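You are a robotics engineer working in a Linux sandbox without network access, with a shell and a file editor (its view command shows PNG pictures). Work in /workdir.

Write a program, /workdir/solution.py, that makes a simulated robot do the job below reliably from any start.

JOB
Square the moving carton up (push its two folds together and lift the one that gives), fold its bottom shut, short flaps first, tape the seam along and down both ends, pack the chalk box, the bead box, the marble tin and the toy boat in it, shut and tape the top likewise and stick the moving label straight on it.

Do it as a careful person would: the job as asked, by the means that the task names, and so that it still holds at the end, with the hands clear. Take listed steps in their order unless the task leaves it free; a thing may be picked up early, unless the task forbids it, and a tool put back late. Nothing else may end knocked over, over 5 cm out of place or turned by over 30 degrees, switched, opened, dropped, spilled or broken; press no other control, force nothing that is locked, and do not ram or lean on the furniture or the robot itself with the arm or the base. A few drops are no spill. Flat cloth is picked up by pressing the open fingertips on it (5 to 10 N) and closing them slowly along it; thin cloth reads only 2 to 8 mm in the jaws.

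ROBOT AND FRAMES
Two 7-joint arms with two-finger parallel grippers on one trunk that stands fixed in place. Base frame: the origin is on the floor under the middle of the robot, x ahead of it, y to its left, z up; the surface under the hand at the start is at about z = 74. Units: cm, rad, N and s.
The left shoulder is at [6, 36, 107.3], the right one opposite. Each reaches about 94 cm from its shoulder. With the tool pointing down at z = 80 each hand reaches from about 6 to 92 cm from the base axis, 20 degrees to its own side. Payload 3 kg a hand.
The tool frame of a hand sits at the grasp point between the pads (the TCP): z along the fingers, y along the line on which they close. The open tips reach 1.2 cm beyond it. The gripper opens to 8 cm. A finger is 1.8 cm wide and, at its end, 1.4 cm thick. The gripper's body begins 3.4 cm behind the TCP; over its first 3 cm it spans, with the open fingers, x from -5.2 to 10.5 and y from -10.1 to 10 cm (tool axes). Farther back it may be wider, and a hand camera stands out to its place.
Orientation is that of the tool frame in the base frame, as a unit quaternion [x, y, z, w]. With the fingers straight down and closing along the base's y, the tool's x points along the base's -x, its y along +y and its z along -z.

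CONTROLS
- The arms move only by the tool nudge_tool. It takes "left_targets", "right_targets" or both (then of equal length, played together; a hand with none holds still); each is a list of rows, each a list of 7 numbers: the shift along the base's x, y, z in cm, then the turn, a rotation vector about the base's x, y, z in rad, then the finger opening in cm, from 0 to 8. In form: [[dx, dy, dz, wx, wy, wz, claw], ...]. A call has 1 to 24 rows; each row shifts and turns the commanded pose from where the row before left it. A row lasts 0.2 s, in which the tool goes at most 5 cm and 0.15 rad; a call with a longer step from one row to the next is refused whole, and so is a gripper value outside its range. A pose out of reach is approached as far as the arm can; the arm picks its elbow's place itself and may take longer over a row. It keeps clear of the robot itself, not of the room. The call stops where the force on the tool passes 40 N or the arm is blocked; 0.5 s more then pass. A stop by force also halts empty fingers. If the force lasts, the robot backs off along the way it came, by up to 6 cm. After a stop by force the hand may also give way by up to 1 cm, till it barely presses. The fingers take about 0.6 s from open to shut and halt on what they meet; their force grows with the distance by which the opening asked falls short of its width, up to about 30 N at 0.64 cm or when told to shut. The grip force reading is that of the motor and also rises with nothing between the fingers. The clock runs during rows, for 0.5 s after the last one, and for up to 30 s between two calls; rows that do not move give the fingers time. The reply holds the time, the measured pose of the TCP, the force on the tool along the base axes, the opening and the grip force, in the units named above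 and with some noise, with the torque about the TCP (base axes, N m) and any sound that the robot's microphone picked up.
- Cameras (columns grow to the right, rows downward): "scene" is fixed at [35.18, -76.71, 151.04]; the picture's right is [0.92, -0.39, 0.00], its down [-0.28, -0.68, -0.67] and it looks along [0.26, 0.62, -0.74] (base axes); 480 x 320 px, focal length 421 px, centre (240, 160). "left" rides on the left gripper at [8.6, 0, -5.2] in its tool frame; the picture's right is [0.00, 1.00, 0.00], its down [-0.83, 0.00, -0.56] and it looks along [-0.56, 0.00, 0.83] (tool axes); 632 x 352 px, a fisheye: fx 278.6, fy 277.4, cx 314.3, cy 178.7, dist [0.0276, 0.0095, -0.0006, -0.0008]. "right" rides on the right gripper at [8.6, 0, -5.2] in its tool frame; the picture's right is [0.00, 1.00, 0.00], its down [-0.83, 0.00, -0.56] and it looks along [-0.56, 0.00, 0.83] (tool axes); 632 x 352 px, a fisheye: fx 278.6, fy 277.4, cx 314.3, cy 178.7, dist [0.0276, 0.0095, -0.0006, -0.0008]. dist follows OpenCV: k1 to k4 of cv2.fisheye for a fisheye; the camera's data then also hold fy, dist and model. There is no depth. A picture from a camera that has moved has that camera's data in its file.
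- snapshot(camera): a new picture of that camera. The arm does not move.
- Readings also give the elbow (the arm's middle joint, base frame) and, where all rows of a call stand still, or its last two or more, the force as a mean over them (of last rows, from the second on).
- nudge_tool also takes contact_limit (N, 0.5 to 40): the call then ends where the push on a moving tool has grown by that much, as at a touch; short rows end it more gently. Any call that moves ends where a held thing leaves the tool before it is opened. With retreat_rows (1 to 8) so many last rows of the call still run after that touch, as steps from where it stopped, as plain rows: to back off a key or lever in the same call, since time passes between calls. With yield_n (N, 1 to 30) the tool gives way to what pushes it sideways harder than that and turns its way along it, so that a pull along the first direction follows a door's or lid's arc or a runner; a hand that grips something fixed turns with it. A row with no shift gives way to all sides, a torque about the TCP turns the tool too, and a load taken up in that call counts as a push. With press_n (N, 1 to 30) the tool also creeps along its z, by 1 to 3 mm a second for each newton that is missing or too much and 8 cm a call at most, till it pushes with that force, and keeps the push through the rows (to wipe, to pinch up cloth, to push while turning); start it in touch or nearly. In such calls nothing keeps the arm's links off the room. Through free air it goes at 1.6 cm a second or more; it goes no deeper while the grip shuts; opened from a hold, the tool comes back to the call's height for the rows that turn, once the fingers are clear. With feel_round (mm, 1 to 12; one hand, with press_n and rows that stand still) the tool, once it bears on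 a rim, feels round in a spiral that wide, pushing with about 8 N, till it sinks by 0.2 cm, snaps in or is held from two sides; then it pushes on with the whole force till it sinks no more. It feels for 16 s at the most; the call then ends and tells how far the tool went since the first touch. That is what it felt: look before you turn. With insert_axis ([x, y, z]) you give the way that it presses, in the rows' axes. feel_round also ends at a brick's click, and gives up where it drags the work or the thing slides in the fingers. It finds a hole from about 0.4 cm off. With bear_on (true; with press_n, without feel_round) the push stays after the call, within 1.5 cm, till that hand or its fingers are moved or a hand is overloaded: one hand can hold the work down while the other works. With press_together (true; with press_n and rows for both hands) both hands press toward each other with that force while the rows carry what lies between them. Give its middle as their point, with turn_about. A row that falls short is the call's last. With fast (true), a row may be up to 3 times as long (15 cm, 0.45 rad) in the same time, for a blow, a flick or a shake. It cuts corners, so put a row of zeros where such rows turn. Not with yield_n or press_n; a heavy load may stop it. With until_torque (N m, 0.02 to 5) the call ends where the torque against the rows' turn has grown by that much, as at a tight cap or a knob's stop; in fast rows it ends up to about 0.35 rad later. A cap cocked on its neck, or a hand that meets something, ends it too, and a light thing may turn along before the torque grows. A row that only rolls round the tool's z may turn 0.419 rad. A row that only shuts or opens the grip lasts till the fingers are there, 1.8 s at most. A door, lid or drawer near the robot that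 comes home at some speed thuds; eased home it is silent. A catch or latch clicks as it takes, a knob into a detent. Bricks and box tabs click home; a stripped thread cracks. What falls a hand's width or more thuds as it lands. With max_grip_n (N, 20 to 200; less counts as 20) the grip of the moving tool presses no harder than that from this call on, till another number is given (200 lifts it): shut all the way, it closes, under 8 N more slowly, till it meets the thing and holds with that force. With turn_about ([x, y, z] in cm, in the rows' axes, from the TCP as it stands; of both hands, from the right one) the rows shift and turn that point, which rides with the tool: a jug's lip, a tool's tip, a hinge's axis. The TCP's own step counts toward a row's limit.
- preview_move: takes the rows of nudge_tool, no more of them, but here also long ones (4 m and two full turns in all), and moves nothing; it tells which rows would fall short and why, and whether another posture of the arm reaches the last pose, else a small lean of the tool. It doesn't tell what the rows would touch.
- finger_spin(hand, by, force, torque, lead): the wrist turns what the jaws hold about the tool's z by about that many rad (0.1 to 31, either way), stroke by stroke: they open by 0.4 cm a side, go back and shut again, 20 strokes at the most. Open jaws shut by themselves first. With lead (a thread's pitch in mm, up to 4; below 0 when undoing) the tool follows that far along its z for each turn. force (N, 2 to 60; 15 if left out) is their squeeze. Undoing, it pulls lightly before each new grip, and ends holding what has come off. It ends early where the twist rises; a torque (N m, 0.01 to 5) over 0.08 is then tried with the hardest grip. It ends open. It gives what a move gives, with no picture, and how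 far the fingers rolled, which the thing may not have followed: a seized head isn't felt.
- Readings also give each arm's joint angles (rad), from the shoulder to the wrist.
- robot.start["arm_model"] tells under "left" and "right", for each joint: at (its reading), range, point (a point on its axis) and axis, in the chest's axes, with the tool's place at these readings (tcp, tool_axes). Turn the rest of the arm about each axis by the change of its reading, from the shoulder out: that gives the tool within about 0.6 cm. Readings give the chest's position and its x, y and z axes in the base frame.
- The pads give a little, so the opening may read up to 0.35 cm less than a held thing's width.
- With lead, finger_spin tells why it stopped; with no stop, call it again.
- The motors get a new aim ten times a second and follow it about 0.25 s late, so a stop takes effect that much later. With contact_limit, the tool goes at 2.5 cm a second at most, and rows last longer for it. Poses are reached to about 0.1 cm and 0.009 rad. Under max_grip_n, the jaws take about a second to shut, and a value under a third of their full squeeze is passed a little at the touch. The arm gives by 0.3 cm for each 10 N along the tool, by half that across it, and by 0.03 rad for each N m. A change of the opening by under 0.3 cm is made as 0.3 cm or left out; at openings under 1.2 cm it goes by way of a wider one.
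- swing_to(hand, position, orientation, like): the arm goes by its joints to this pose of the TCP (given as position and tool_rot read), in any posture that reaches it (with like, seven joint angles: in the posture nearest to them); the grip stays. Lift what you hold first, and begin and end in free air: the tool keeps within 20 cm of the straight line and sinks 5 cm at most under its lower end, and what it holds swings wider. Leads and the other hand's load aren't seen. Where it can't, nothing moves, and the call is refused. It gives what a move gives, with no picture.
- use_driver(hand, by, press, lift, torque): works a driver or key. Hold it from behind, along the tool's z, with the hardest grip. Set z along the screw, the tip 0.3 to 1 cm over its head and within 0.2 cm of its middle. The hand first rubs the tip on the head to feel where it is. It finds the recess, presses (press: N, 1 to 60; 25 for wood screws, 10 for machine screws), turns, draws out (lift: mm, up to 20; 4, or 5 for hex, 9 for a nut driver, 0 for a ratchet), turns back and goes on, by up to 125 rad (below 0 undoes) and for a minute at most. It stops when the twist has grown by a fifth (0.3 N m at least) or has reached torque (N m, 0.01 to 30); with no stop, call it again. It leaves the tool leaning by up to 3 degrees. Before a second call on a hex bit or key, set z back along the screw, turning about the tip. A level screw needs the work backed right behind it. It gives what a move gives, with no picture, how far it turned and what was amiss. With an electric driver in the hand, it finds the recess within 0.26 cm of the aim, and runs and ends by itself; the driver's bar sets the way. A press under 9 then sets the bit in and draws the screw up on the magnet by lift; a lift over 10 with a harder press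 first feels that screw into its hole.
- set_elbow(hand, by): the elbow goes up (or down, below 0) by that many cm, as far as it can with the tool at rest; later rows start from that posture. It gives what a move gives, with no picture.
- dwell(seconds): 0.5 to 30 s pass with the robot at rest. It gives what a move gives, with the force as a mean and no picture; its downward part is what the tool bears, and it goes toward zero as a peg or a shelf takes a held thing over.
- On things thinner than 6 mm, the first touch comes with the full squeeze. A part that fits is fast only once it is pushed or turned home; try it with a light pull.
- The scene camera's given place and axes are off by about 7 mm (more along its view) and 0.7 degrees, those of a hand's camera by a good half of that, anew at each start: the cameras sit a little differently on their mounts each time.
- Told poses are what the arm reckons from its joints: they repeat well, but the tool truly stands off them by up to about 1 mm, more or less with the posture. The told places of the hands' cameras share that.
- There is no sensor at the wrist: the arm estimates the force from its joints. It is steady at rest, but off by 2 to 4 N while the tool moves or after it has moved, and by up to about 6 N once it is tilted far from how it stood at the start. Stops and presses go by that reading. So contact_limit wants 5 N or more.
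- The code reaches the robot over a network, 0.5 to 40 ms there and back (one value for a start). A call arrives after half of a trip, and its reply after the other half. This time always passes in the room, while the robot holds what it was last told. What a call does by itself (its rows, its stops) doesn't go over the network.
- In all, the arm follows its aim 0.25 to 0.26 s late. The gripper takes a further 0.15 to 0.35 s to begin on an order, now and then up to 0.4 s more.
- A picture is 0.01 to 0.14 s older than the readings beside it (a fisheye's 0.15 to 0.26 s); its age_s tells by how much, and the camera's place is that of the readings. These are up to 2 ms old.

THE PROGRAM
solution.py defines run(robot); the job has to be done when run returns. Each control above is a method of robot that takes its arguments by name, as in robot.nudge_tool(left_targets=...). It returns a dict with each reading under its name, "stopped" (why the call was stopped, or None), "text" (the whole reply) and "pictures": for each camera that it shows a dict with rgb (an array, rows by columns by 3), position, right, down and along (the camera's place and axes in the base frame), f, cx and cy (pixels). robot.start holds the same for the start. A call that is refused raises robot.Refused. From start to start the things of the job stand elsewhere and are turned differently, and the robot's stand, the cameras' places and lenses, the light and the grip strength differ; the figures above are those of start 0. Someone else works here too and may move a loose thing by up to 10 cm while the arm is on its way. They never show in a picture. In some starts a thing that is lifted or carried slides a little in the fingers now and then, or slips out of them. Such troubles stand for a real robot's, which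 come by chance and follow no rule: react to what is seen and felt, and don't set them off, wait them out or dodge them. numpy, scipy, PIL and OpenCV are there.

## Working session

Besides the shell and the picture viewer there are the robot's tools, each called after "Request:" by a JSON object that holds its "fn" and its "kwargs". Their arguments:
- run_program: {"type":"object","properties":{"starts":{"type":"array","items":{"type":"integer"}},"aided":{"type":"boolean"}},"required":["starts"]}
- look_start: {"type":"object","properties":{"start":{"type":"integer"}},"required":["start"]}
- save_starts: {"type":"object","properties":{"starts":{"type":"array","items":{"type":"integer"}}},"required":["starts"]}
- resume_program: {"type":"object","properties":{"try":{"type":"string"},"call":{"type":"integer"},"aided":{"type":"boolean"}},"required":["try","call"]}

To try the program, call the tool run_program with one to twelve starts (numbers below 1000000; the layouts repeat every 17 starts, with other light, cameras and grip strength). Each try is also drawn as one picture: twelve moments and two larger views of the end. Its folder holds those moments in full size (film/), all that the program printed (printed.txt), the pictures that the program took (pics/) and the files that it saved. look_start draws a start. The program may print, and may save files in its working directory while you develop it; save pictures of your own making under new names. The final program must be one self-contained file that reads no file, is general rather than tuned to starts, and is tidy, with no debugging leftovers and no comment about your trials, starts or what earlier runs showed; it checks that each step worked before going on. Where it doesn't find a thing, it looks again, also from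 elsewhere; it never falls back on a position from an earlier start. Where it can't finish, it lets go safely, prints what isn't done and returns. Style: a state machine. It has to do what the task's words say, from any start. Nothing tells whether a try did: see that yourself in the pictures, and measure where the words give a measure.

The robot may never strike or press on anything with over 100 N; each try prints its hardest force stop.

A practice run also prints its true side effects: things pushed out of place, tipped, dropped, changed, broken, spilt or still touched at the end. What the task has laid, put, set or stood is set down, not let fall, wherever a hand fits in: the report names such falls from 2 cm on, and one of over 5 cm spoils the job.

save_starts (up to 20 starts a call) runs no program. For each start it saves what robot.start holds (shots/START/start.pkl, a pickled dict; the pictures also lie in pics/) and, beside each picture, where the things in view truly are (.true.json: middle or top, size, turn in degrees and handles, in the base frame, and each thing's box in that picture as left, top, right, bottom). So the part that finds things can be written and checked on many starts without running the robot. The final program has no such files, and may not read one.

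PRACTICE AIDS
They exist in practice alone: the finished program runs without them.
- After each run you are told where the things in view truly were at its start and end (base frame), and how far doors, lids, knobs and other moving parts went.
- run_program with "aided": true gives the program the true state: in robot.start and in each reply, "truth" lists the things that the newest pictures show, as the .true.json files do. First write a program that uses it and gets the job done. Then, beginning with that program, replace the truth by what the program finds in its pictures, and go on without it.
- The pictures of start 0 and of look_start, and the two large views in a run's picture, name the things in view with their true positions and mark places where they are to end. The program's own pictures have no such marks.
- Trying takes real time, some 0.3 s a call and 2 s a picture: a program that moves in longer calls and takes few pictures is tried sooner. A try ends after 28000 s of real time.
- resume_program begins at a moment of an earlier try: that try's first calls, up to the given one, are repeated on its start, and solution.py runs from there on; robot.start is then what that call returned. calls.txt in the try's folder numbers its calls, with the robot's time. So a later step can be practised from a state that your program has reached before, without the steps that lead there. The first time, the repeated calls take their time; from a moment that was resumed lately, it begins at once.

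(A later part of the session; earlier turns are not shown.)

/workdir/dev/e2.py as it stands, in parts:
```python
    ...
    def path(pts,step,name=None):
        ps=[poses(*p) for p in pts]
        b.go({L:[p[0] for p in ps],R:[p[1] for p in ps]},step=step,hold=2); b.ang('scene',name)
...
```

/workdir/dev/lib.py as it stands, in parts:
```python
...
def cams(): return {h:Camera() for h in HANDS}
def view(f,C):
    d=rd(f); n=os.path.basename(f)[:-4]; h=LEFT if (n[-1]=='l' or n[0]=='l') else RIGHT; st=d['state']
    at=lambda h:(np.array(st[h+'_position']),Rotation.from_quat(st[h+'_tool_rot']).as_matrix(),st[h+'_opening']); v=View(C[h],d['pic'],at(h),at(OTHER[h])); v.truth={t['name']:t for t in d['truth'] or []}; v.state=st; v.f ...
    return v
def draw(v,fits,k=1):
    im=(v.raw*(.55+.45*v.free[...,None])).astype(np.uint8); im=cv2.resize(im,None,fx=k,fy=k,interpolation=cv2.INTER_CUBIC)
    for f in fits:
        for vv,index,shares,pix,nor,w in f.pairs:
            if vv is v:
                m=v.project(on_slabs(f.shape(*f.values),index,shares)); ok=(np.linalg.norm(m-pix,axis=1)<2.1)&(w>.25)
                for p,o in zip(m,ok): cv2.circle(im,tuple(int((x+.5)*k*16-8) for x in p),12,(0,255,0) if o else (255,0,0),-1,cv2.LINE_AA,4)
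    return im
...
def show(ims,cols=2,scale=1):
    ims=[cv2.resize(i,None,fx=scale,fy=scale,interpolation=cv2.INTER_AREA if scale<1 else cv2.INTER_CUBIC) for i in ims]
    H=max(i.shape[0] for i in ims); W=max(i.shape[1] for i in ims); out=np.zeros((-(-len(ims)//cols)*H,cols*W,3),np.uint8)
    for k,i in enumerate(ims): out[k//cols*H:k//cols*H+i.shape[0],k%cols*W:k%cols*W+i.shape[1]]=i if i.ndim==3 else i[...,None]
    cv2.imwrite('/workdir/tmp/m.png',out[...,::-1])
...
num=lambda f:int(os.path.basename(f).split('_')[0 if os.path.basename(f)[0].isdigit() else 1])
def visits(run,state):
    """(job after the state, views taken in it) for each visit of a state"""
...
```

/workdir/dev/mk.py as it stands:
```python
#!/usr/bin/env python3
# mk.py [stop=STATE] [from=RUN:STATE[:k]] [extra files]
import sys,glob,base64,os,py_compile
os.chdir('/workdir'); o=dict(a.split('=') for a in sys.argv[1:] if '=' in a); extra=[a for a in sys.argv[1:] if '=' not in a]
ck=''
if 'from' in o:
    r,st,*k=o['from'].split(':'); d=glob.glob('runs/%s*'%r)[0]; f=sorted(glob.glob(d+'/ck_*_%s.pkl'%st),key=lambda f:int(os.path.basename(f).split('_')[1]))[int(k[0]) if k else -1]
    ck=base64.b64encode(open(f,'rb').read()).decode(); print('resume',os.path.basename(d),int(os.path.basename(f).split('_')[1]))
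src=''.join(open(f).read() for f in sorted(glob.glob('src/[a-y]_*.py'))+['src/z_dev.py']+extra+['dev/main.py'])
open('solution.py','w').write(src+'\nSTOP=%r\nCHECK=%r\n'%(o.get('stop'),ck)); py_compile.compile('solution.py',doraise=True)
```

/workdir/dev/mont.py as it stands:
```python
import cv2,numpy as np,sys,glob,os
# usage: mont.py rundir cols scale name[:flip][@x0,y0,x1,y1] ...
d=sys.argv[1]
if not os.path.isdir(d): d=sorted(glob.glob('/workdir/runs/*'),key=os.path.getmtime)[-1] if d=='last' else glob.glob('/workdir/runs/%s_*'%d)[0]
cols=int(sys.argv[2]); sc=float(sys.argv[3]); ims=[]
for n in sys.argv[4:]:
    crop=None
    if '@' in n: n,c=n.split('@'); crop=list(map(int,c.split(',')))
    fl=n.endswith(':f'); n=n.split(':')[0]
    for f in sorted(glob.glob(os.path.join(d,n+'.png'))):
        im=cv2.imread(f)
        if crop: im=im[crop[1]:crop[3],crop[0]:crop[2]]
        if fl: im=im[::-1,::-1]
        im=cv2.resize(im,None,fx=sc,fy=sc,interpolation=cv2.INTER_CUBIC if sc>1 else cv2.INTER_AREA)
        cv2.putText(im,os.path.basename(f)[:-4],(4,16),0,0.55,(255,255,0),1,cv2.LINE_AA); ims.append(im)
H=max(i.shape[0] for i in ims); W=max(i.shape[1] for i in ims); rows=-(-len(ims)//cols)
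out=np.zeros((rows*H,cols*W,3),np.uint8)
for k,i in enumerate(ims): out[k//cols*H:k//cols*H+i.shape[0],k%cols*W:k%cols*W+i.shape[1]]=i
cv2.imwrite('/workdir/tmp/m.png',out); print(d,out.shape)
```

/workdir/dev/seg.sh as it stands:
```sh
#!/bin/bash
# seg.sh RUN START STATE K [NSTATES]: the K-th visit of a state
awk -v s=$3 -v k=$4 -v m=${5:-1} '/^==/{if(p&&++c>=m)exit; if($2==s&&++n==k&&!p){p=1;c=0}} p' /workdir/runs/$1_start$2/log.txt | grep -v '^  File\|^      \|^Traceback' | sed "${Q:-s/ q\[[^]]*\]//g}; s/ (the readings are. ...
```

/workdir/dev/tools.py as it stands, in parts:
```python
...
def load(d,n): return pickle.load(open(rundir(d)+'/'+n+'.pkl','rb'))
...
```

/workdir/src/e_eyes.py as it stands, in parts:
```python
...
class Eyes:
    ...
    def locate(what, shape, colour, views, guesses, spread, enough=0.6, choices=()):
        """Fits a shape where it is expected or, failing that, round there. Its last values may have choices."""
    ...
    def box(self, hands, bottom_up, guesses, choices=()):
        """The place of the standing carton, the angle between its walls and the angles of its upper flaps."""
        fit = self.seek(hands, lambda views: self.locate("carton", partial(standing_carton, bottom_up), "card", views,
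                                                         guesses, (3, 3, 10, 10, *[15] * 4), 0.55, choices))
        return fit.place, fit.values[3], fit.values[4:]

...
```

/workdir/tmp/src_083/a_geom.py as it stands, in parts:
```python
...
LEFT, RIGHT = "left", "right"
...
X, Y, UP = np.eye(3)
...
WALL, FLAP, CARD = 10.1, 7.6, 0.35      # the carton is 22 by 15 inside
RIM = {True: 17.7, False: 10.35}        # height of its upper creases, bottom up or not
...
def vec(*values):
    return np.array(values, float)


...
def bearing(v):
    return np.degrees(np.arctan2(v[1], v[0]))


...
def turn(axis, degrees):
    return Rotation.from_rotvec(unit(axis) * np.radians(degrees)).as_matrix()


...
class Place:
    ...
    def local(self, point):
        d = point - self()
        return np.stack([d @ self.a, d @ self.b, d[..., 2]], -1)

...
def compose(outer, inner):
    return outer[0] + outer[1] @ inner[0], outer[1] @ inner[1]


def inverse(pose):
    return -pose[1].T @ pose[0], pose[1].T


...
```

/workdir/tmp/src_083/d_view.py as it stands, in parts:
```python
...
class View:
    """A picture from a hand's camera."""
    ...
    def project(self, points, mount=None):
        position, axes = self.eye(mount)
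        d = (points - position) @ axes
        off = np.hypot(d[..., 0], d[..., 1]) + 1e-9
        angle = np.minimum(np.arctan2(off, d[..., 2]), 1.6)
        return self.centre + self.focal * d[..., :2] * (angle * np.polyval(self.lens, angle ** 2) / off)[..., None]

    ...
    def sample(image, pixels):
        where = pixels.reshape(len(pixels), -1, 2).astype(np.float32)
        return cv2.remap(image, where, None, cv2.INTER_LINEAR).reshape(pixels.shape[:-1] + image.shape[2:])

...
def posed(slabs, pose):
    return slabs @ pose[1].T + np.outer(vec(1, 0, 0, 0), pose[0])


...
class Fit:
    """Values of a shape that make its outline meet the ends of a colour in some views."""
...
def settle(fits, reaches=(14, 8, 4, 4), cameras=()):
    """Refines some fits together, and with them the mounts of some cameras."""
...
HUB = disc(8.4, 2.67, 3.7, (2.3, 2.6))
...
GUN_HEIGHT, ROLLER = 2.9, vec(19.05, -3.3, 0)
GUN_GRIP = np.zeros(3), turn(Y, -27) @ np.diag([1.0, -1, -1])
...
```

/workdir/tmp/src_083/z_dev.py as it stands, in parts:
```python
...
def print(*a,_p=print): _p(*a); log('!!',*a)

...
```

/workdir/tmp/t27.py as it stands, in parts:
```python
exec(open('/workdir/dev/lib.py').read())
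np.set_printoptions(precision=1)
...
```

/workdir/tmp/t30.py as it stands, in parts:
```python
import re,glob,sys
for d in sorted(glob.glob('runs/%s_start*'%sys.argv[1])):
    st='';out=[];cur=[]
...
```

```bash
cd /workdir; d=runs/084_start1001; ls $d/pics | grep png | sed 's/.png//' | tr '\n' ' '; echo; grep -c snapshot $d/calls.txt; sed -n 25,48p $d/calls.txt | tr '\n' ';'; grep -n "set_elbow" $d/calls.txt; python3 dev/mont.py $d 3 0.66 'pics/00[1-6]_*' ; cp tmp/m.png tmp/m1.png
```

```text
000_left 000_right 000_scene 013_left 014_right 028_left 029_right 056_left 057_right 081_left 082_right 106_left 107_right 109_left 110_right 124_left 140_right 152_left 153_right 158_left 159_right 167_left 168_right 179_left 180_right 197_right 201_right 205_right 208_right 214_right 218_right 265_right 272_right 276_left 277_right 287_right 290_right 294_right 297_right 303_right 307_right 351_right 359_right 363_left 364_right 374_left 375_right 399_left 400_right 410_left 411_right 418_left 419_right 424_left 425_right 431_left 432_right 436_left 439_left 443_left 450_left 454_left 457_left 460_left 465_left 466_right 468_right 476_left 480_left 483_left 486_left 491_left 492_right 494_right 502_left 506_left 509_left 512_left 517_left 518_right 520_right 528_left 532_left 535_left 538_left 543_left 544_right 546_right 553_left 557_left 558_right 564_left 565_right 572_left 573_right 578_left 579_right 595_right 598_right 602_right 605_right 610_right 614_right 657_right 664_right 668_left 669_right 672_right 677_right 684_left 693_left 694_left 705_left 706_right 731_left 732_right 733_left 
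114
25 29.5 s snapshot;26 31.3 s preview_move;27 32.0 s nudge_tool;28 32.1 s preview_move;29 33.5 s nudge_tool;30 36.3 s swing_to;31 37.0 s nudge_tool;32 37.0 s preview_move;33 38.0 s nudge_tool;34 39.1 s nudge_tool;35 40.6 s nudge_tool;36 42.9 s nudge_tool;37 46.5 s nudge_tool;38 46.5 s preview_move;39 47.5 s nudge_tool;40 47.5 s preview_move;41 48.8 s nudge_tool;42 50.7 s swing_to;43 52.5 s swing_to;44 53.2 s nudge_tool;45 53.2 s preview_move;46 53.9 s nudge_tool;47 53.9 s snapshot;48 54.0 s snapshot;341:341 449.8 s set_elbowTraceback (most recent call last):
  File "/workdir/dev/mont.py", line 16, in <module>
    H=max(i.shape[0] for i in ims); W=max(i.shape[1] for i in ims); rows=-(-len(ims)//cols)
ValueError: max() iterable argument is empty
```

```bash
cd /workdir; cat > dev/verify.py <<'E'
"""verify.py RUN : for final-build runs; the taped bottom (m1) and the finished top (m2), unrolled"""
exec(open('/workdir/dev/lib.py').read())
M=Rotation.from_matrix(np.array([[0,1,0],[-.83,0,-.56],[-.56,0,.83]]).T).as_matrix()
def pic(f):
    p=json.load(open(f[:-4]+'.json')); p['rgb']=cv2.imread(f)[...,::-1].copy(); return p
def hand(p):
    A=Rotation.from_matrix(np.column_stack([p[k] for k in('right','down','along')])).as_matrix()@M.T
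    return np.array(p['position'])-A@vec(8.6,0,-5.2),A,8
def pair(fs,i,C):
    l,r=pic(fs[i]),pic(fs[i+1]); out=[View(C[LEFT],l,hand(l),hand(r)),View(C[RIGHT],r,hand(r),hand(l))]
    out[0].raw,out[1].raw=l['rgb'],r['rgb']; return out,hand(l)[0],hand(r)[0]
def unrolled(fs,i,C,up,name):
    (L,R),l,r=pair(fs,i,C); rim=RIM[up]+CARD
    f=Eyes.locate('carton',partial(standing_carton,up),'card',[L,R],[(*((l+r)/2)[:2],bearing(l-r),90,90,90,90,90)],(3,3,10,10,15,15,15,15),0.3); B=f.place; res=12
    patch=lambda v,P:v.sample(v.raw,v.project(P))
    b=np.arange(8.5,-8.5,-1/res)[:,None,None]; z=np.arange(-7,0,1/res)[None,:,None]; a=np.arange(-11.35,11.35,1/res)[None,:,None]
    row=[patch(R,B(-11.35,0,rim)+b*B.b+z*UP),patch(R,B(0,0,rim)+b*B.b+a[:,:a.shape[1]//2]*B.a),patch(L,B(0,0,rim)+b*B.b+a[:,a.shape[1]//2:]*B.a),patch(L,B(11.35,0,rim)+b*B.b+z[:,::-1]*UP)]
    im=np.concatenate(row,1).astype(np.float32); im=np.clip(im*150/np.median(im[...,0]),0,255).astype(np.uint8); cv2.putText(im,name,(2,14),0,.5,(255,0,0),2); return im
bot,top,toys=[],[],[]
for d in sorted(glob.glob('runs/%s_start*'%sys.argv[1])):
    fs=[f for f in sorted(glob.glob(d+'/pics/*.png'),key=num) if num(f)>0]; calls=[l.split()[-1] for l in open(d+'/calls.txt')]; C=cams(); pair(fs,0,C); name=d.split('start')[1]
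    pairs=[i for i in range(len(fs)-1) if 'left' in fs[i] and num(fs[i+1])==num(fs[i])+1 and 'right' in fs[i+1]]
    try:
        n=calls[:calls.index('set_elbow')].count('snapshot')
        bot.append(unrolled(fs,[i for i in pairs if i<n][-2],C,True,name))
        top.append(unrolled(fs,pairs[-1],C,False,name))
        k=max(i for i in range(len(fs)-3) if 'left' in fs[i] and i>n and i+1 in pairs and i+3 in pairs and i+5 in pairs and i-1 not in pairs)
        im=pic(fs[k])['rgb'][20:300,130:500].copy(); cv2.putText(im,name,(2,14),0,.5,(255,0,0),2); toys.append(im)
    except Exception as e: print(name,repr(e))
show(bot,3,.8); os.rename('tmp/m.png','tmp/m1.png'); show(top,3,.8); os.rename('tmp/m.png','tmp/m2.png'); show(toys,4,.7); os.rename('tmp/m.png','tmp/m3.png')
E
python3 dev/verify.py 084; python3 - <<'E'
import cv2,numpy as np
ims=[cv2.imread('/workdir/tmp/m%d.png'%i) for i in (1,2,3)]; W=max(i.shape[1] for i in ims)
cv2.imwrite('/workdir/tmp/m.png',np.concatenate([np.pad(i,((0,6),(0,W-i.shape[1]),(0,0))) for i in ims]))
E
```

```text
1009 Trouble('the carton is not where it should be')
```

View /workdir/tmp/m.png

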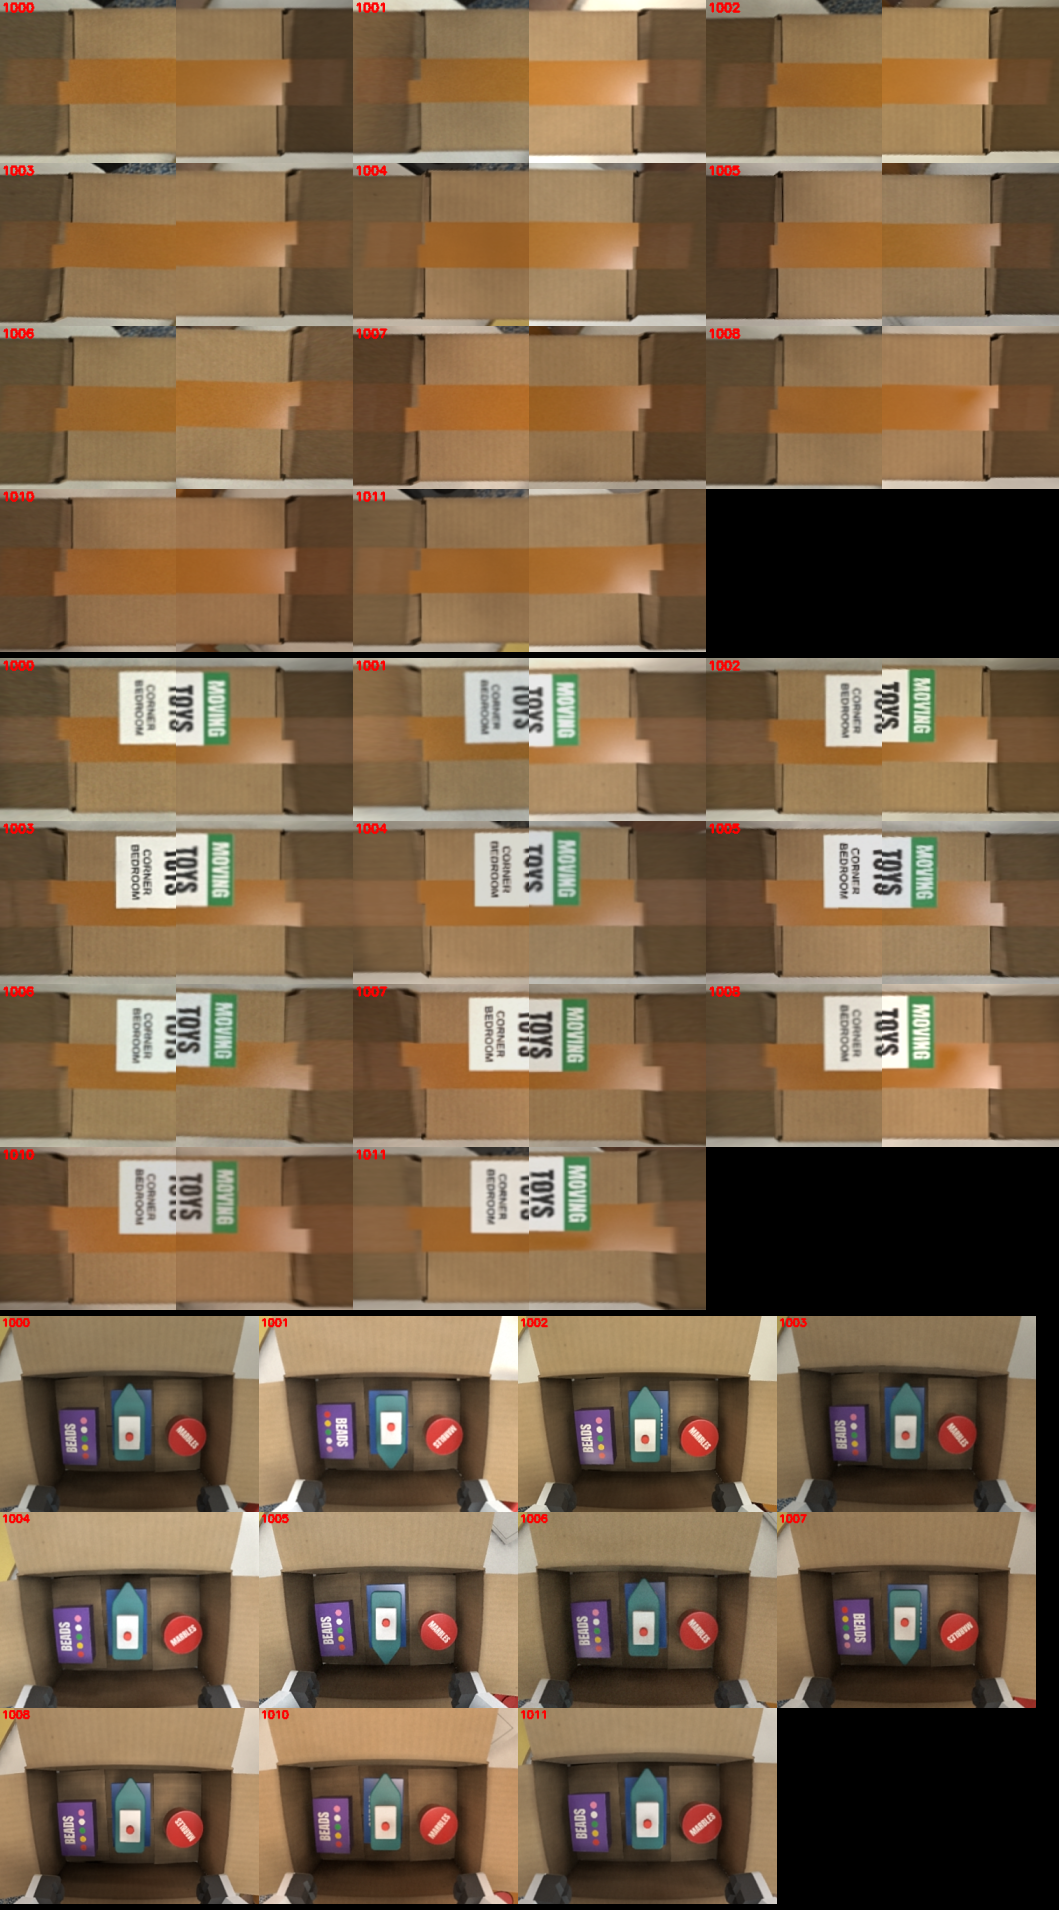

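```bash
cd /workdir; cat runs/084_start1009/printed.txt; ls runs/084_start1009/pics | grep png | sed 's/.png//' | tr '\n' ' ' | cut -c1-420; echo; ls runs/084_start1001/film | head -20 | tr '\n' ' '; python3 - <<'E'
import cv2,numpy as np,glob
a=['084_start1001/pics/028_left','084_start1001/pics/029_right','084_start1001/pics/056_left','084_start1001/pics/057_right','084_start1001/pics/276_left','084_start1001/pics/277_right']
fs=sorted(glob.glob('/workdir/runs/084_start1009/pics/*.png'))
ims=[cv2.imread('/workdir/runs/%s.png'%f)[:,60:570] for f in a]+[cv2.imread(f)[:,60:570] for f in (fs[3],fs[-3],fs[-2])]
cv2.imwrite('/workdir/tmp/m.png',cv2.resize(np.concatenate([np.concatenate(ims[i:i+3],1) for i in (0,3,6)]),None,fx=.85,fy=.85,interpolation=cv2.INTER_AREA))
E
```

```text
000_left 000_right 000_scene 013_left 014_right 028_left 029_right 055_left 056_right 092_left 093_right 108_left 123_right 135_left 136_right 141_left 142_right 150_left 151_right 157_left 158_right 175_right 179_right 183_right 186_right 192_right 196_right 242_right 250_right 254_left 255_right 265_left 267_right 292_left 293_right 304_left 305_right 311_left 312_right 317_left 318_right 325_left 326_right 330_lef

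00_0s.png 01_37s.png 02_72s.png 03_107s.png 04_152s.png 05_214s.png 06_268s.png 07_373s.png 08_515s.png 09_642s.png 10_753s.png 11_869s.png 
```

View /workdir/tmp/m.png

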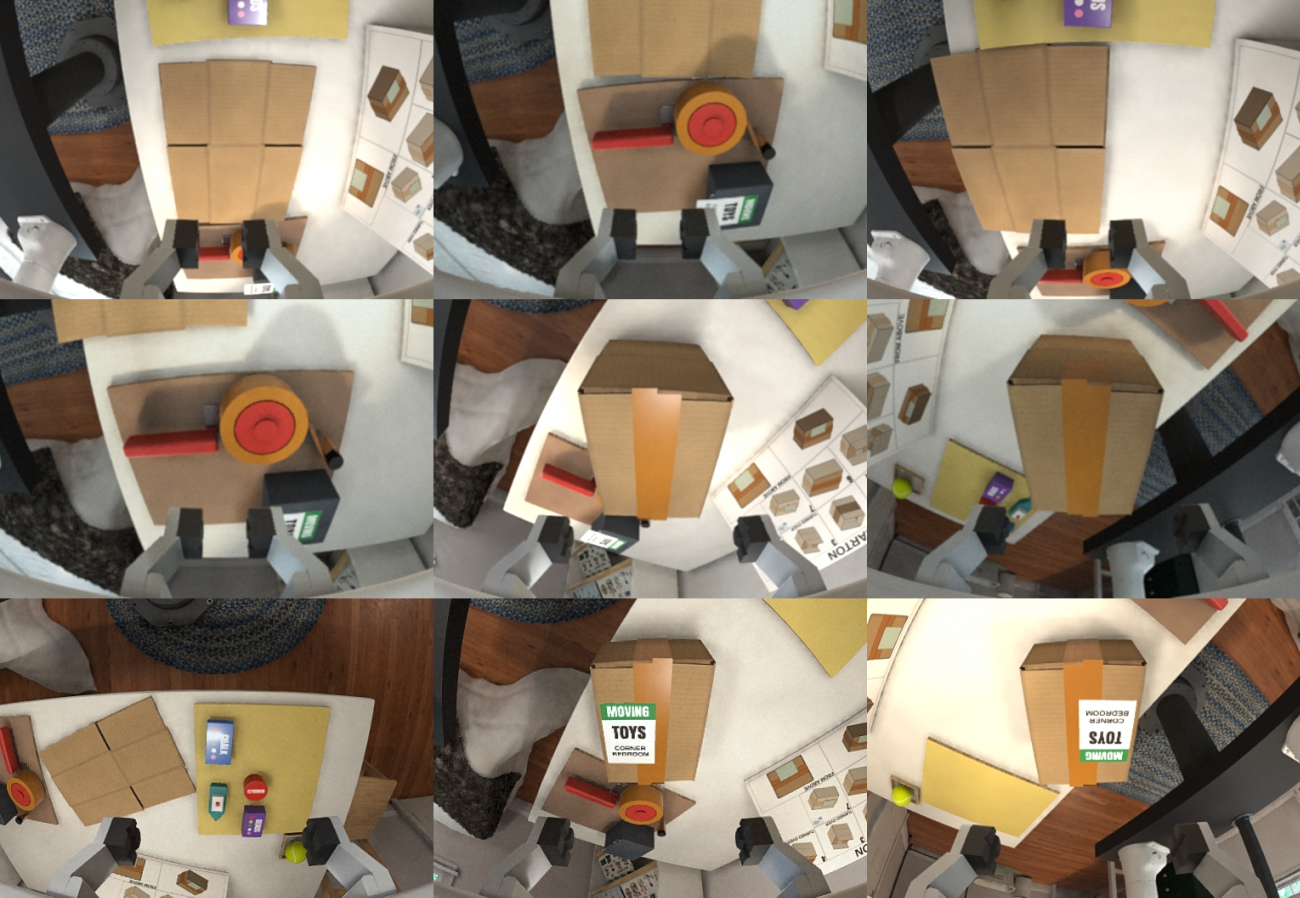

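```bash
cd /workdir; python3 dev/mk.py stop=turn_over; tail -3 solution.py
```

```text
STOP='turn_over'
CHECK=''
```

Request:
{"fn": "run_program", "kwargs": {"starts": [1001], "aided": true}}

```text
start 1001: the program ran to its end; ended at 396 s after 305 calls; force stops 0; side effects: none; picture: runs/085_start1001/film.png
truly, at the start (base frame, cm): moving carton middle [61.0, 2.5, 74.2], turned -90.0 degrees; chalk box middle [51.3, 43.5, 76.4], turned -89.0 degrees; moving carton inside top [56.5, 2.5, 81.8], turned -90.0 degrees; bead box middle [61.5, 23.2, 76.8], turned -89.0 degrees; marble tin middle [60.4, 33.3, 76.8], turned -176.0 degrees; toy boat middle [52.2, 27.9, 77.0], turned -90.0 degrees; moving label middle [71.2, -46.3, 82.6], turned -86.0 degrees; moving carton back bottom flap middle [52.1, -12.5, 75.1], turned to 0.0 degrees (shut 90.0, open 0.0); moving carton back wall middle [61.0, -12.5, 75.1], turned to 178.0 degrees (shut 90.0, open 0.0); red tape gun middle [62.8, -30.6, 78.0], turned 4.0 degrees; small yellow play board middle [61.7, 34.7, 74.5], turned -176.0 degrees; moving carton back top flap middle [69.9, -12.5, 75.1], turned to 0.0 degrees (shut 90.0, open 0.0); moving carton front bottom flap middle [52.1, 2.5, 74.2], turned to 0.0 degrees (shut 90.0, open 0.0); moving carton left bottom flap middle [52.5, 6.0, 74.8], turned to 0.0 degrees (shut 90.0, open 0.0); moving carton left wall middle [61.0, 6.0, 74.8], turned to 2.0 degrees (shut 90.0, open 0.0); small brown play board middle [63.6, -39.1, 74.5], turned -86.0 degrees
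truly, at the end (base frame, cm): moving carton middle [52.2, -10.5, 86.6], turned -53.0 degrees; chalk box middle [52.2, 46.2, 76.4], turned -92.0 degrees; moving carton inside top [58.4, -5.9, 91.1], turned -53.0 degrees; bead box middle [61.3, 25.4, 76.8], turned -92.0 degrees; marble tin middle [60.7, 35.5, 76.8], turned -179.0 degrees; toy boat middle [52.2, 30.6, 77.0], turned -93.0 degrees; moving label middle [71.2, -46.3, 82.6], turned -86.0 degrees; moving carton right bottom flap middle [63.0, -12.0, 91.3], turned to 89.7 degrees (shut 90.0, open 0.0); moving carton left bottom flap middle [54.0, -0.4, 91.3], turned to 89.7 degrees (shut 90.0, open 0.0); moving carton back bottom flap middle [61.8, -4.1, 91.7], turned to 90.0 degrees (shut 90.0, open 0.0); moving carton front bottom flap middle [55.3, -8.2, 91.7], turned to 89.8 degrees (shut 90.0, open 0.0); moving carton right wall middle [65.2, -15.1, 86.6], turned to 87.6 degrees (shut 90.0, open 0.0); moving carton left wall middle [51.9, 2.8, 86.6], turned to 87.6 degrees (shut 90.0, open 0.0); moving carton back wall middle [64.9, -1.8, 86.6], turned to 92.4 degrees (shut 90.0, open 0.0); moving carton right top flap middle [65.2, -15.2, 78.2], turned to 0.2 degrees (shut 90.0, open 0.0); moving carton left top flap middle [51.9, 2.8, 78.2], turned to -0.0 degrees (shut 90.0, open 0.0)
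truly, parts that move: moving carton back bottom flap turns from 90 (shut) to 0 (open) degrees: 0 at the start, -28.1 to 90.3 on the way, 90 at the end; moving carton back wall turns from 90 (shut) to 0 (open) degrees: 178 at the start, 79.7 to 178 on the way, 92.4 at the end; moving carton back top flap turns from 90 (shut) to 0 (open) degrees: 0 at the start, 0 to 3.4 on the way, 0.8 at the end; moving carton front bottom flap turns from 90 (shut) to 0 (open) degrees: 0 at the start, -28.5 to 90 on the way, 89.8 at the end; moving carton left bottom flap turns from 90 (shut) to 0 (open) degrees: 0 at the start, -1.5 to 97.9 on the way, 89.7 at the end; moving carton left wall turns from 90 (shut) to 0 (open) degrees: 2 at the start, 2 to 100.3 on the way, 87.6 at the end; moving carton front top flap turns from 90 (shut) to 0 (open) degrees: 0 at the start, 0 to 2.8 on the way, 1.2 at the end; moving carton left top flap turns from 90 (shut) to 0 (open) degrees: 0 at the start, 0 to 0 on the way, -0 at the end
No tape is seen on the carton's left end
```

```bash
cd /workdir; W=260 dev/seg.sh 085 1001 place_flat 0 2 | cut -c1-170 | head -24; W=200 dev/seg.sh 085 1001 hold_shut 0 4 | cut -c1-150 | grep -v " sw \|  fit .* 0\.[3-4]" | tail -58
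```

```text
(no output)
```

```bash
cd /workdir; cat dev/seg.sh; W=260 dev/seg.sh 085 1001 place_flat 1 2 | cut -c1-170 | head -20; W=200 dev/seg.sh 085 1001 hold_shut 1 4 | cut -c1-150 | grep -v " sw \|  fit .* 0\.[3-4]" | tail -54
```

```text
#!/bin/bash
# seg.sh RUN START STATE K [NSTATES]: the K-th visit of a state
awk -v s=$3 -v k=$4 -v m=${5:-1} '/^==/{if(p&&++c>=m)exit; if($2==s&&++n==k&&!p){p=1;c=0}} p' /workdir/runs/$1_start$2/log.txt | grep -v '^  File\|^      \|^Traceback' | sed "${Q:-s/ q\[[^]]*\]//g}; s/ (the readings are.*//; s/, approached as far as the arm can//; s/; the commanded pose.*//" | cut -c1-${W:-170}
== place_flat 25 29s
#27 32s L[57.6 15.2 105.8] F[-0.9 -0.6 -0.2] o2.0 R[57.8 -24.9 105.8] F[0.4 0.6 -0.9] o2.0 
#29 33s L[61.0 14.9 91.6] F[-2.0 -0.8 0.5] o2.0 
#30 36s sw R[61.1 -25.1 91.6] F[-0.2 0.3 -1.3] o2.0 
#31 36s R[61.0 -25.1 91.7] F[-0.3 -0.1 -1.2] o2.0 
#33 38s L[61.0 5.9 89.8] F[0.1 -1.0 1.1] o2.0 R[61.0 -16.2 89.9] F[-0.2 0.6 -1.2] o2.0 
#34 39s L[61.0 5.9 77.2] F[-1.1 -0.8 0.6] o2.0 R[61.0 -16.2 77.2] F[0.3 0.2 -0.5] o2.0 
#35 40s L[61.0 5.8 76.3] F[-3.0 1.2 10.2] o2.0 R[61.1 -16.2 76.5] F[-5.8 -1.2 15.1] o2.0 
#36 43s L[51.4 8.7 76.3] F[-1.1 7.9 12.8] o2.0 R[51.4 -13.3 76.5] F[0.3 3.7 14.1] o2.0 
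#37 44s L[51.3 8.5 85.1] F[0.0 0.2 0.9] o2.0 R[51.2 -13.6 85.1] F[0.8 0.7 -2.0] o2.0 
== check_flat 37 44s
#39 45s L[51.2 17.5 86.9] F[0.4 -1.3 1.7] o2.0 R[51.2 -22.5 86.9] F[0.2 1.1 -1.4] o2.0 
#41 46s L[51.3 17.4 99.4] F[-0.3 -0.2 0.1] o2.0 
#42 48s sw R[51.5 -22.7 90.1] F[-0.4 0.5 -1.2] o2.0 
#43 50s sw R[51.3 -22.5 99.4] F[0.2 -0.2 -1.5] o2.0 
#44 50s R[51.3 -22.5 99.4] F[0.6 0.2 -1.7] o2.0 
#46 51s L[51.3 16.4 99.3] F[0.5 0.7 1.9] o2.0 R[51.2 -21.5 99.2] F[0.9 0.0 -0.1] o2.0 
   fit [51.6 16.2 -90.2 1.6] 0.95
   fit [51.6 16.2 -90.3 2.0] 0.94
   fit [51.3 16.1 -89.9 30.1] 0.48
   gun centre [63.1 -30.8 74.0] 4.5
   T red tape gun {'centre': [62.8, -30.6, 78.0], 'yaw': 4.0, 'tilt': 0, 'handles': [[53.6, -33.0, 78.0]]}
#159 197s R[56.0 -33.0 82.5] F[-0.2 0.3 -0.4] o7.0 
#160 199s R[58.2 -32.9 78.0] F[-0.2 0.1 3.3] o7.0 
   confirm tape gun [58.2 -32.9 4.5]
   fit [58.5 -32.8 4.2] 0.52
   A bbf=87 bw=93 fbf=87 lbf=90 lw=87 rbf=90 ([51.9, -10.3, 86.6], -54.0, 90) [58.1, -5.7, 91.1]
   T red tape gun {'centre': [62.8, -30.6, 78.0], 'yaw': 4.0, 'tilt': 0, 'handles': [[53.6, -33.0, 78.0]]}
#162 201s R[58.2 -32.9 78.0] F[0.6 0.3 3.0] o2.2 
#163 202s R[58.2 -32.9 81.9] F[-1.2 2.4 -4.1] o2.2 
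   fit [0.1 -0.0 1.6] 0.71
   fit [0.2 -0.1 1.3] 0.65
   fit [0.1 0.0 2.1] 0.70
   gun err centre [0.4 -0.1 -0.3] handle [0.3 0.0 0.2]
== aim_gun 166 204s
#167 205s L[53.9 -0.2 93.6] F[1.0 -0.6 13.8] o8.0 
   fit [0.2 -0.0 1.9] 0.68
   fit [0.2 -0.1 1.5] 0.68
   fit [0.2 0.0 2.4] 0.68
   gun err centre [0.1 0.3 -0.1] handle [-0.2 0.0 -0.1]
#171 213s R[75.6 -30.0 99.0] F[-1.5 0.7 -3.8] o2.2 
== tape 171 213s
#172 214s R[75.4 -29.8 99.0] F[-1.7 0.8 -4.2] o2.2 
#173 215s R[75.2 -29.6 99.0] F[-1.8 1.6 -4.8] o2.2 
#174 216s R[75.1 -29.4 99.0] F[-1.4 0.7 -4.8] o2.2 
#175 217s R[74.9 -29.3 98.9] F[-0.3 -0.2 -4.3] o2.2 
#176 218s R[74.9 -29.2 99.0] F[0.7 -2.1 -4.0] o2.2 
#177 219s R[74.8 -29.1 99.0] F[2.1 -3.5 -3.0] o2.2 heard: rip
#178 221s R[75.9 -30.7 100.8] F[-0.4 1.4 -5.0] o2.2 heard: rip
#184 229s R[65.1 -15.4 113.3] F[-1.3 1.6 -3.5] o2.2 
#185 230s R[65.2 -15.4 113.0] F[-1.3 1.1 -3.6] o2.2 
#186 231s R[65.2 -15.3 112.8] F[-1.1 0.3 -3.5] o2.2 
#187 232s R[65.2 -15.4 112.6] F[-0.7 1.4 -0.6] o2.2 
#188 233s R[65.1 -15.3 112.4] F[0.1 1.5 2.2] o2.2 
#189 234s R[65.1 -15.3 112.3] F[0.5 0.1 6.5] o2.2 
#190 238s R[58.8 -7.0 112.3] F[-1.0 -0.2 9.7] o2.2 heard: rip, rip
#191 241s L[62.0 6.8 96.6] F[0.2 -0.3 0.2] o6.0 
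#192 245s R[49.2 5.9 111.9] F[1.8 1.6 4.2] o2.2 heard: rip, rip, rip
#193 249s R[39.8 19.2 98.2] F[-1.9 1.4 -3.8] o2.2 
#194 250s L[59.7 2.5 94.6] F[1.2 0.4 -0.3] o6.0 
#195 252s L[59.8 2.5 93.4] F[-2.8 1.4 11.3] o6.0 
#196 253s R[39.9 19.0 98.3] F[-0.4 2.3 -5.1] o2.2 
#197 254s R[40.1 18.8 98.3] F[-1.2 2.6 -5.5] o2.2 
#198 255s R[40.1 18.6 98.2] F[-1.2 2.9 -5.5] o2.2 
#199 256s R[40.3 18.4 98.3] F[-1.7 4.0 -4.5] o2.2 
#200 257s R[40.4 18.3 98.2] F[-3.4 5.4 -4.0] o2.2 
#201 259s R[40.4 18.3 97.2] F[-2.8 4.7 -4.2] o2.2 
#202 260s R[40.4 18.2 97.2] F[-4.2 7.2 -3.7] o2.2 
#203 261s R[40.5 18.2 96.2] F[-4.3 6.7 -3.5] o2.2 
#204 262s R[40.4 18.2 95.2] F[-4.4 6.4 -4.0] o2.2 
#205 266s R[46.9 8.7 106.3] F[-3.9 5.2 -2.8] o2.2 heard: snap
#206 267s R[45.0 11.4 106.2] F[-0.5 1.7 -4.0] o2.2 
#207 270s L[61.8 21.7 103.6] F[0.5 -1.1 1.6] o6.0 R[45.0 11.3 118.5] F[-1.8 2.3 -4.0] o2.2 
#208 271s R[58.1 -6.2 120.5] F[-1.1 1.0 -3.9] o2.2 
```

```bash
cd /workdir; cat > tmp/t41.py <<'E'
exec(open('/workdir/dev/lib.py').read())
import re
rows=[]
for d in sorted(glob.glob('runs/07[78]_start*')+glob.glob('runs/08[25]_start*')):
    run=os.path.basename(d); L=open(d+'/log.txt').read()
    segs=re.split(r'\n== ',L); tapes=[s for s in segs if s.startswith('tape ')]
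    aims=[s for s in segs if s.startswith('aim_gun')]
    for k,(j,vs) in enumerate(visits(run,'aim_gun')):
        if not vs or k>=len(tapes): continue
        v=vs[-1]; t=v.truth.get('red tape gun')
        if not t: continue
        hand=(np.array(v.state['right_position']),Rotation.from_quat(v.state['right_tool_rot']).as_matrix())
        nom=compose(hand,inverse(GUN_GRIP)); c=nom[1].T@(t['centre']-nom[0]); h=nom[1].T@(t['handles'][0]-nom[0])
        tp=-np.degrees(np.arctan2(c[2]-h[2],c[0]-h[0])); m=compose(GUN_GRIP,j.held); ep=-np.degrees(np.arcsin(m[1][2,0]))
        zr=c[2]+(c[2]-h[2])/9.4*14.05; ez=(m[0]+m[1]@ROLLER)[2]
        far=tapes[k].split(' L[')[3] if len(tapes[k].split(' L['))>3 else ''
        far=''.join(tapes[k].split(' L[')[3:]); 
        # true seam offset
        ins=v.truth.get('moving carton inside'); be=j.box.local(np.array(ins['top']))[1] if ins else np.nan
        rows.append((run[:3]+'_'+run[9:],k,tp,ep,zr-ez,be,far.count('rip')))
rows.sort(key=lambda r:r[2]-r[3])
for r in rows[:9]+rows[-7:]+[r for r in rows if r[-1]<2]: print('%s %d true pitch %5.1f est %5.1f roller lateral err %5.2f box b %5.2f rips %d'%r)
a=np.array([r[2:] for r in rows]); print(len(a),'true',a[:,0].mean(),a[:,0].std(),'est',a[:,1].mean(),a[:,1].std(),'err',(a[:,0]-a[:,1]).mean(),(a[:,0]-a[:,1]).std(),np.sort(a[:,0]).round(1))
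E
python3 tmp/t41.py
```

```text
077_300 1 true pitch   0.7 est   4.0 roller lateral err  0.90 box b  0.12 rips 3
085_1001 1 true pitch  -0.7 est   2.4 roller lateral err  0.99 box b  0.10 rips 3
082_340 1 true pitch   0.0 est   3.0 roller lateral err  1.01 box b -0.14 rips 3
082_340 0 true pitch   0.2 est   3.1 roller lateral err  1.00 box b -0.04 rips 3
077_306 1 true pitch   0.4 est   3.3 roller lateral err  0.84 box b  0.16 rips 3
077_308 1 true pitch   0.4 est   3.1 roller lateral err  0.70 box b -0.00 rips 4
082_341 0 true pitch  -0.0 est   2.7 roller lateral err  0.85 box b   nan rips 3
085_1001 0 true pitch  -0.8 est   1.9 roller lateral err  0.92 box b -0.16 rips 0
077_310 1 true pitch  -0.1 est   2.5 roller lateral err  0.82 box b -0.15 rips 3
082_339 0 true pitch  -0.1 est   0.0 roller lateral err  0.03 box b  0.08 rips 3
078_325 0 true pitch  -0.6 est  -0.5 roller lateral err -0.11 box b  0.08 rips 3
082_330 1 true pitch  -0.8 est  -0.8 roller lateral err -0.08 box b -0.18 rips 3
078_324 1 true pitch  -0.1 est  -0.4 roller lateral err -0.12 box b -0.07 rips 3
078_324 0 true pitch   0.8 est   0.4 roller lateral err -0.23 box b -0.07 rips 3
077_302 1 true pitch   0.3 est  -0.4 roller lateral err -0.37 box b -0.02 rips 2
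077_302 0 true pitch   0.4 est  -0.9 roller lateral err -0.58 box b -0.03 rips 3
085_1001 0 true pitch  -0.8 est   1.9 roller lateral err  0.92 box b -0.16 rips 0
078_317 1 true pitch   0.4 est   2.7 roller lateral err  0.87 box b -0.32 rips 0
077_307 1 true pitch   0.6 est   2.8 roller lateral err  0.53 box b  0.23 rips 0
077_307 2 true pitch  -0.0 est   1.8 roller lateral err  0.53 box b  0.33 rips 0
077_307 3 true pitch  -0.5 est   1.1 roller lateral err  0.44 box b  0.33 rips 0
078_322 1 true pitch  -1.2 est  -0.4 roller lateral err  0.15 box b  0.10 rips 0
077_303 1 true pitch   0.3 est   0.5 roller lateral err -0.06 box b -0.14 rips 1
75 true -0.17400080749386593 0.4446685104628439 est 1.196367837319523 1.1284641550379373 err -1.3703686448133885 0.9756683887150773 [-1.2 -1.  -0.8 -0.8 -0.8 -0.8 -0.8 -0.7 -0.7 -0.7 -0.7 -0.7 -0.7 -0.7 -0.6 -0.6 -0.6 -0.5 -0.5 -0.5 -0.5 -0.5 -0.5 -0.4 -0.4 -0.4 -0.4 -0.4 -0.3 -0.3 -0.3 -0.3 -0.2 -0.2 -0.2 -0.2 -0.2 -0.1 -0.1 -0.1 -0.1 -0.1 -0.
 -0.  -0.  -0.  -0.  -0.   0.   0.   0.   0.   0.   0.   0.   0.1  0.1  0.1  0.1  0.1  0.2  0.2  0.2  0.3  0.3  0.4  0.4  0.4  0.4  0.5  0.6  0.7  0.8  0.9  0.9]
```

```bash
cd /workdir; cat > tmp/t42.py <<'E'
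exec(open('/workdir/dev/lib.py').read())
def held(along, up, pitch): return compose(inverse(GUN_GRIP), (vec(along, 0, up), turn(Y, pitch)))
def est(v):
    hand=(np.array(v.state['right_position']),Rotation.from_quat(v.state['right_tool_rot']).as_matrix())
    fits=[Fit(lambda *slip: posed(HUB, compose(hand, held(*slip))), "red", [v], (0, 0, p),(2, 0.25, 10), 0.25) for p in (0,-14,14)]
    f=max(fits, key=lambda fit: settle([fit], (40, 20, 8, 4)).agreement - abs(fit.prior[2]) / 200)
    t=v.truth.get('red tape gun'); tr=[np.nan]*4
    if t:
        nom=compose(hand,inverse(GUN_GRIP)); c=nom[1].T@(t['centre']-nom[0]); h=nom[1].T@(t['handles'][0]-nom[0])
        tr=[(c[0]+h[0]-.6)/2,(c[1]+h[1]-1.67)/2,(c[2]+h[2])/2,-np.degrees(np.arctan2(c[2]-h[2],c[0]-h[0]))]
    return np.r_[f.values,f.agreement,tr]
out={}
for d in sorted(glob.glob('runs/07[678]_start*')+glob.glob('runs/08[25]_start*')):
    run=os.path.basename(d)
    tk=[vs for j,vs in visits(run,'take_gun') if len(vs)>=4]; am=[vs for j,vs in visits(run,'aim_gun') if vs]; rt=[vs for j,vs in visits(run,'return_gun') if vs]
    if not len(tk)==len(am)==len(rt): continue
    for k in range(len(tk)): out[run,k]=np.array([est(v) for v in (tk[k][-2],tk[k][-1],am[k][-1],rt[k][0])])
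pickle.dump(out,open('tmp/gih.pkl','wb'))
E
time python3 tmp/t42.py; python3 - <<'E'
import pickle,numpy as np
np.set_printoptions(precision=2,suppress=True,linewidth=200)
o=pickle.load(open('/workdir/tmp/gih.pkl','rb')); A=np.array(list(o.values())); K=list(o)
print(A.shape)
for i,n in enumerate(('before grip','lifted','aim','return')):
    print(n,'est mean',A[:,i,:4].mean(0),'std',A[:,i,:4].std(0),'| true along,y,up,pitch mean',np.nanmean(A[:,i,4:],0),'std',np.nanstd(A[:,i,4:],0),'max',np.nanmax(abs(A[:,i,4:]),0))
lat=lambda a:a[...,1]-19.05*np.radians(a[...,2])
for i in (1,2,3):
    d=A[:,i,:3]-A[:,0,:3]; print('diff',i,d.mean(0),d.std(0),'lateral',lat(d).mean(),lat(d).std(),abs(lat(d)).max(),'raw',lat(A[:,i]).mean(),lat(A[:,i]).std())
d=A[:,2,:3]-A[:,1,:3]; print('aim-lifted',d.mean(0),d.std(0),lat(d).std(),abs(lat(d)).max())
print('along err raw',np.nanmean(A[:,2,0]-A[:,2,4]),np.nanstd(A[:,2,0]-A[:,2,4]))
E
```

```text
(90, 4, 8)
before grip est mean [ 0.16 -0.02  1.6   0.59] std [0.12 0.06 1.08 0.1 ] | true along,y,up,pitch mean [-0.08 -0.01 -0.03 -0.13] std [0.16 0.15 0.05 0.18] max [0.51 0.48 0.2  0.52]
lifted est mean [0.18 0.   1.1  0.57] std [0.12 0.06 1.14 0.09] | true along,y,up,pitch mean [-0.07  0.04 -0.03 -0.14] std [0.17 0.05 0.06 0.45] max [0.53 0.2  0.23 1.9 ]
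aim est mean [0.21 0.05 1.22 0.55] std [0.12 0.07 1.08 0.1 ] | true along,y,up,pitch mean [-0.06  0.04 -0.04 -0.12] std [0.17 0.04 0.06 0.48] max [0.51 0.16 0.26 1.49]
return est mean [ 0.26 -0.01  1.28  0.57] std [0.13 0.07 1.07 0.09] | true along,y,up,pitch mean [ 0.01  0.04 -0.04 -0.17] std [0.19 0.05 0.05 0.48] max [0.65 0.15 0.26 1.71]
diff 1 [ 0.03  0.02 -0.5 ] [0.06 0.08 0.98] lateral 0.18667337134397005 0.3777413005713652 1.1877161682001183 raw -0.36240073409386775 0.40600932592977734
diff 2 [ 0.06  0.06 -0.38] [0.07 0.09 1.01] lateral 0.18804302947373333 0.386106892725325 1.162634897430204 raw -0.36103107596410455 0.40024359741108917
diff 3 [ 0.11  0.01 -0.32] [0.08 0.08 0.96] lateral 0.11742944258629583 0.3718038960981347 1.0922784904643683 raw -0.431644662851542 0.3892806745109122
aim-lifted [0.03 0.04 0.12] [0.05 0.04 0.62] 0.20035703155474865 0.4874316146757892
along err raw 0.2791344366704697 0.14796392732029603
real	1m8.821s
user	1m4.265s
sys	0m1.171s
```

```bash
cd /workdir; cat > tmp/t43.py <<'E'
exec(open('/workdir/dev/lib.py').read())
def held(along, up, pitch): return compose(inverse(GUN_GRIP), (vec(along, 0, up), turn(Y, pitch)))
ims=[]
for run in ('085_start1001','082_start340','077_start302','082_start339'):
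    v=[vs for j,vs in visits(run,'aim_gun') if vs][0][-1]
    hand=(np.array(v.state['right_position']),Rotation.from_quat(v.state['right_tool_rot']).as_matrix())
    f=Fit(lambda *slip: posed(HUB, compose(hand, held(*slip))), "red", [v], (0, 0, 0),(2, 0.25, 10), 0.25); settle([f], (40, 20, 8, 4))
    im=draw(v,[f]); g=compose(hand,held(0,0,0))
    for z in (-2.5,0,2.5): cv2.circle(im,tuple(map(int,v.project(g[0]+g[1]@(ROLLER+z*UP)))),3,(0,255,255),-1)
    cv2.putText(im,str(f.values),(4,16),0,.5,(255,255,0),1); ims.append(im)
show(ims,2,1)
E
python3 tmp/t43.py
```

```text
(no output)
```

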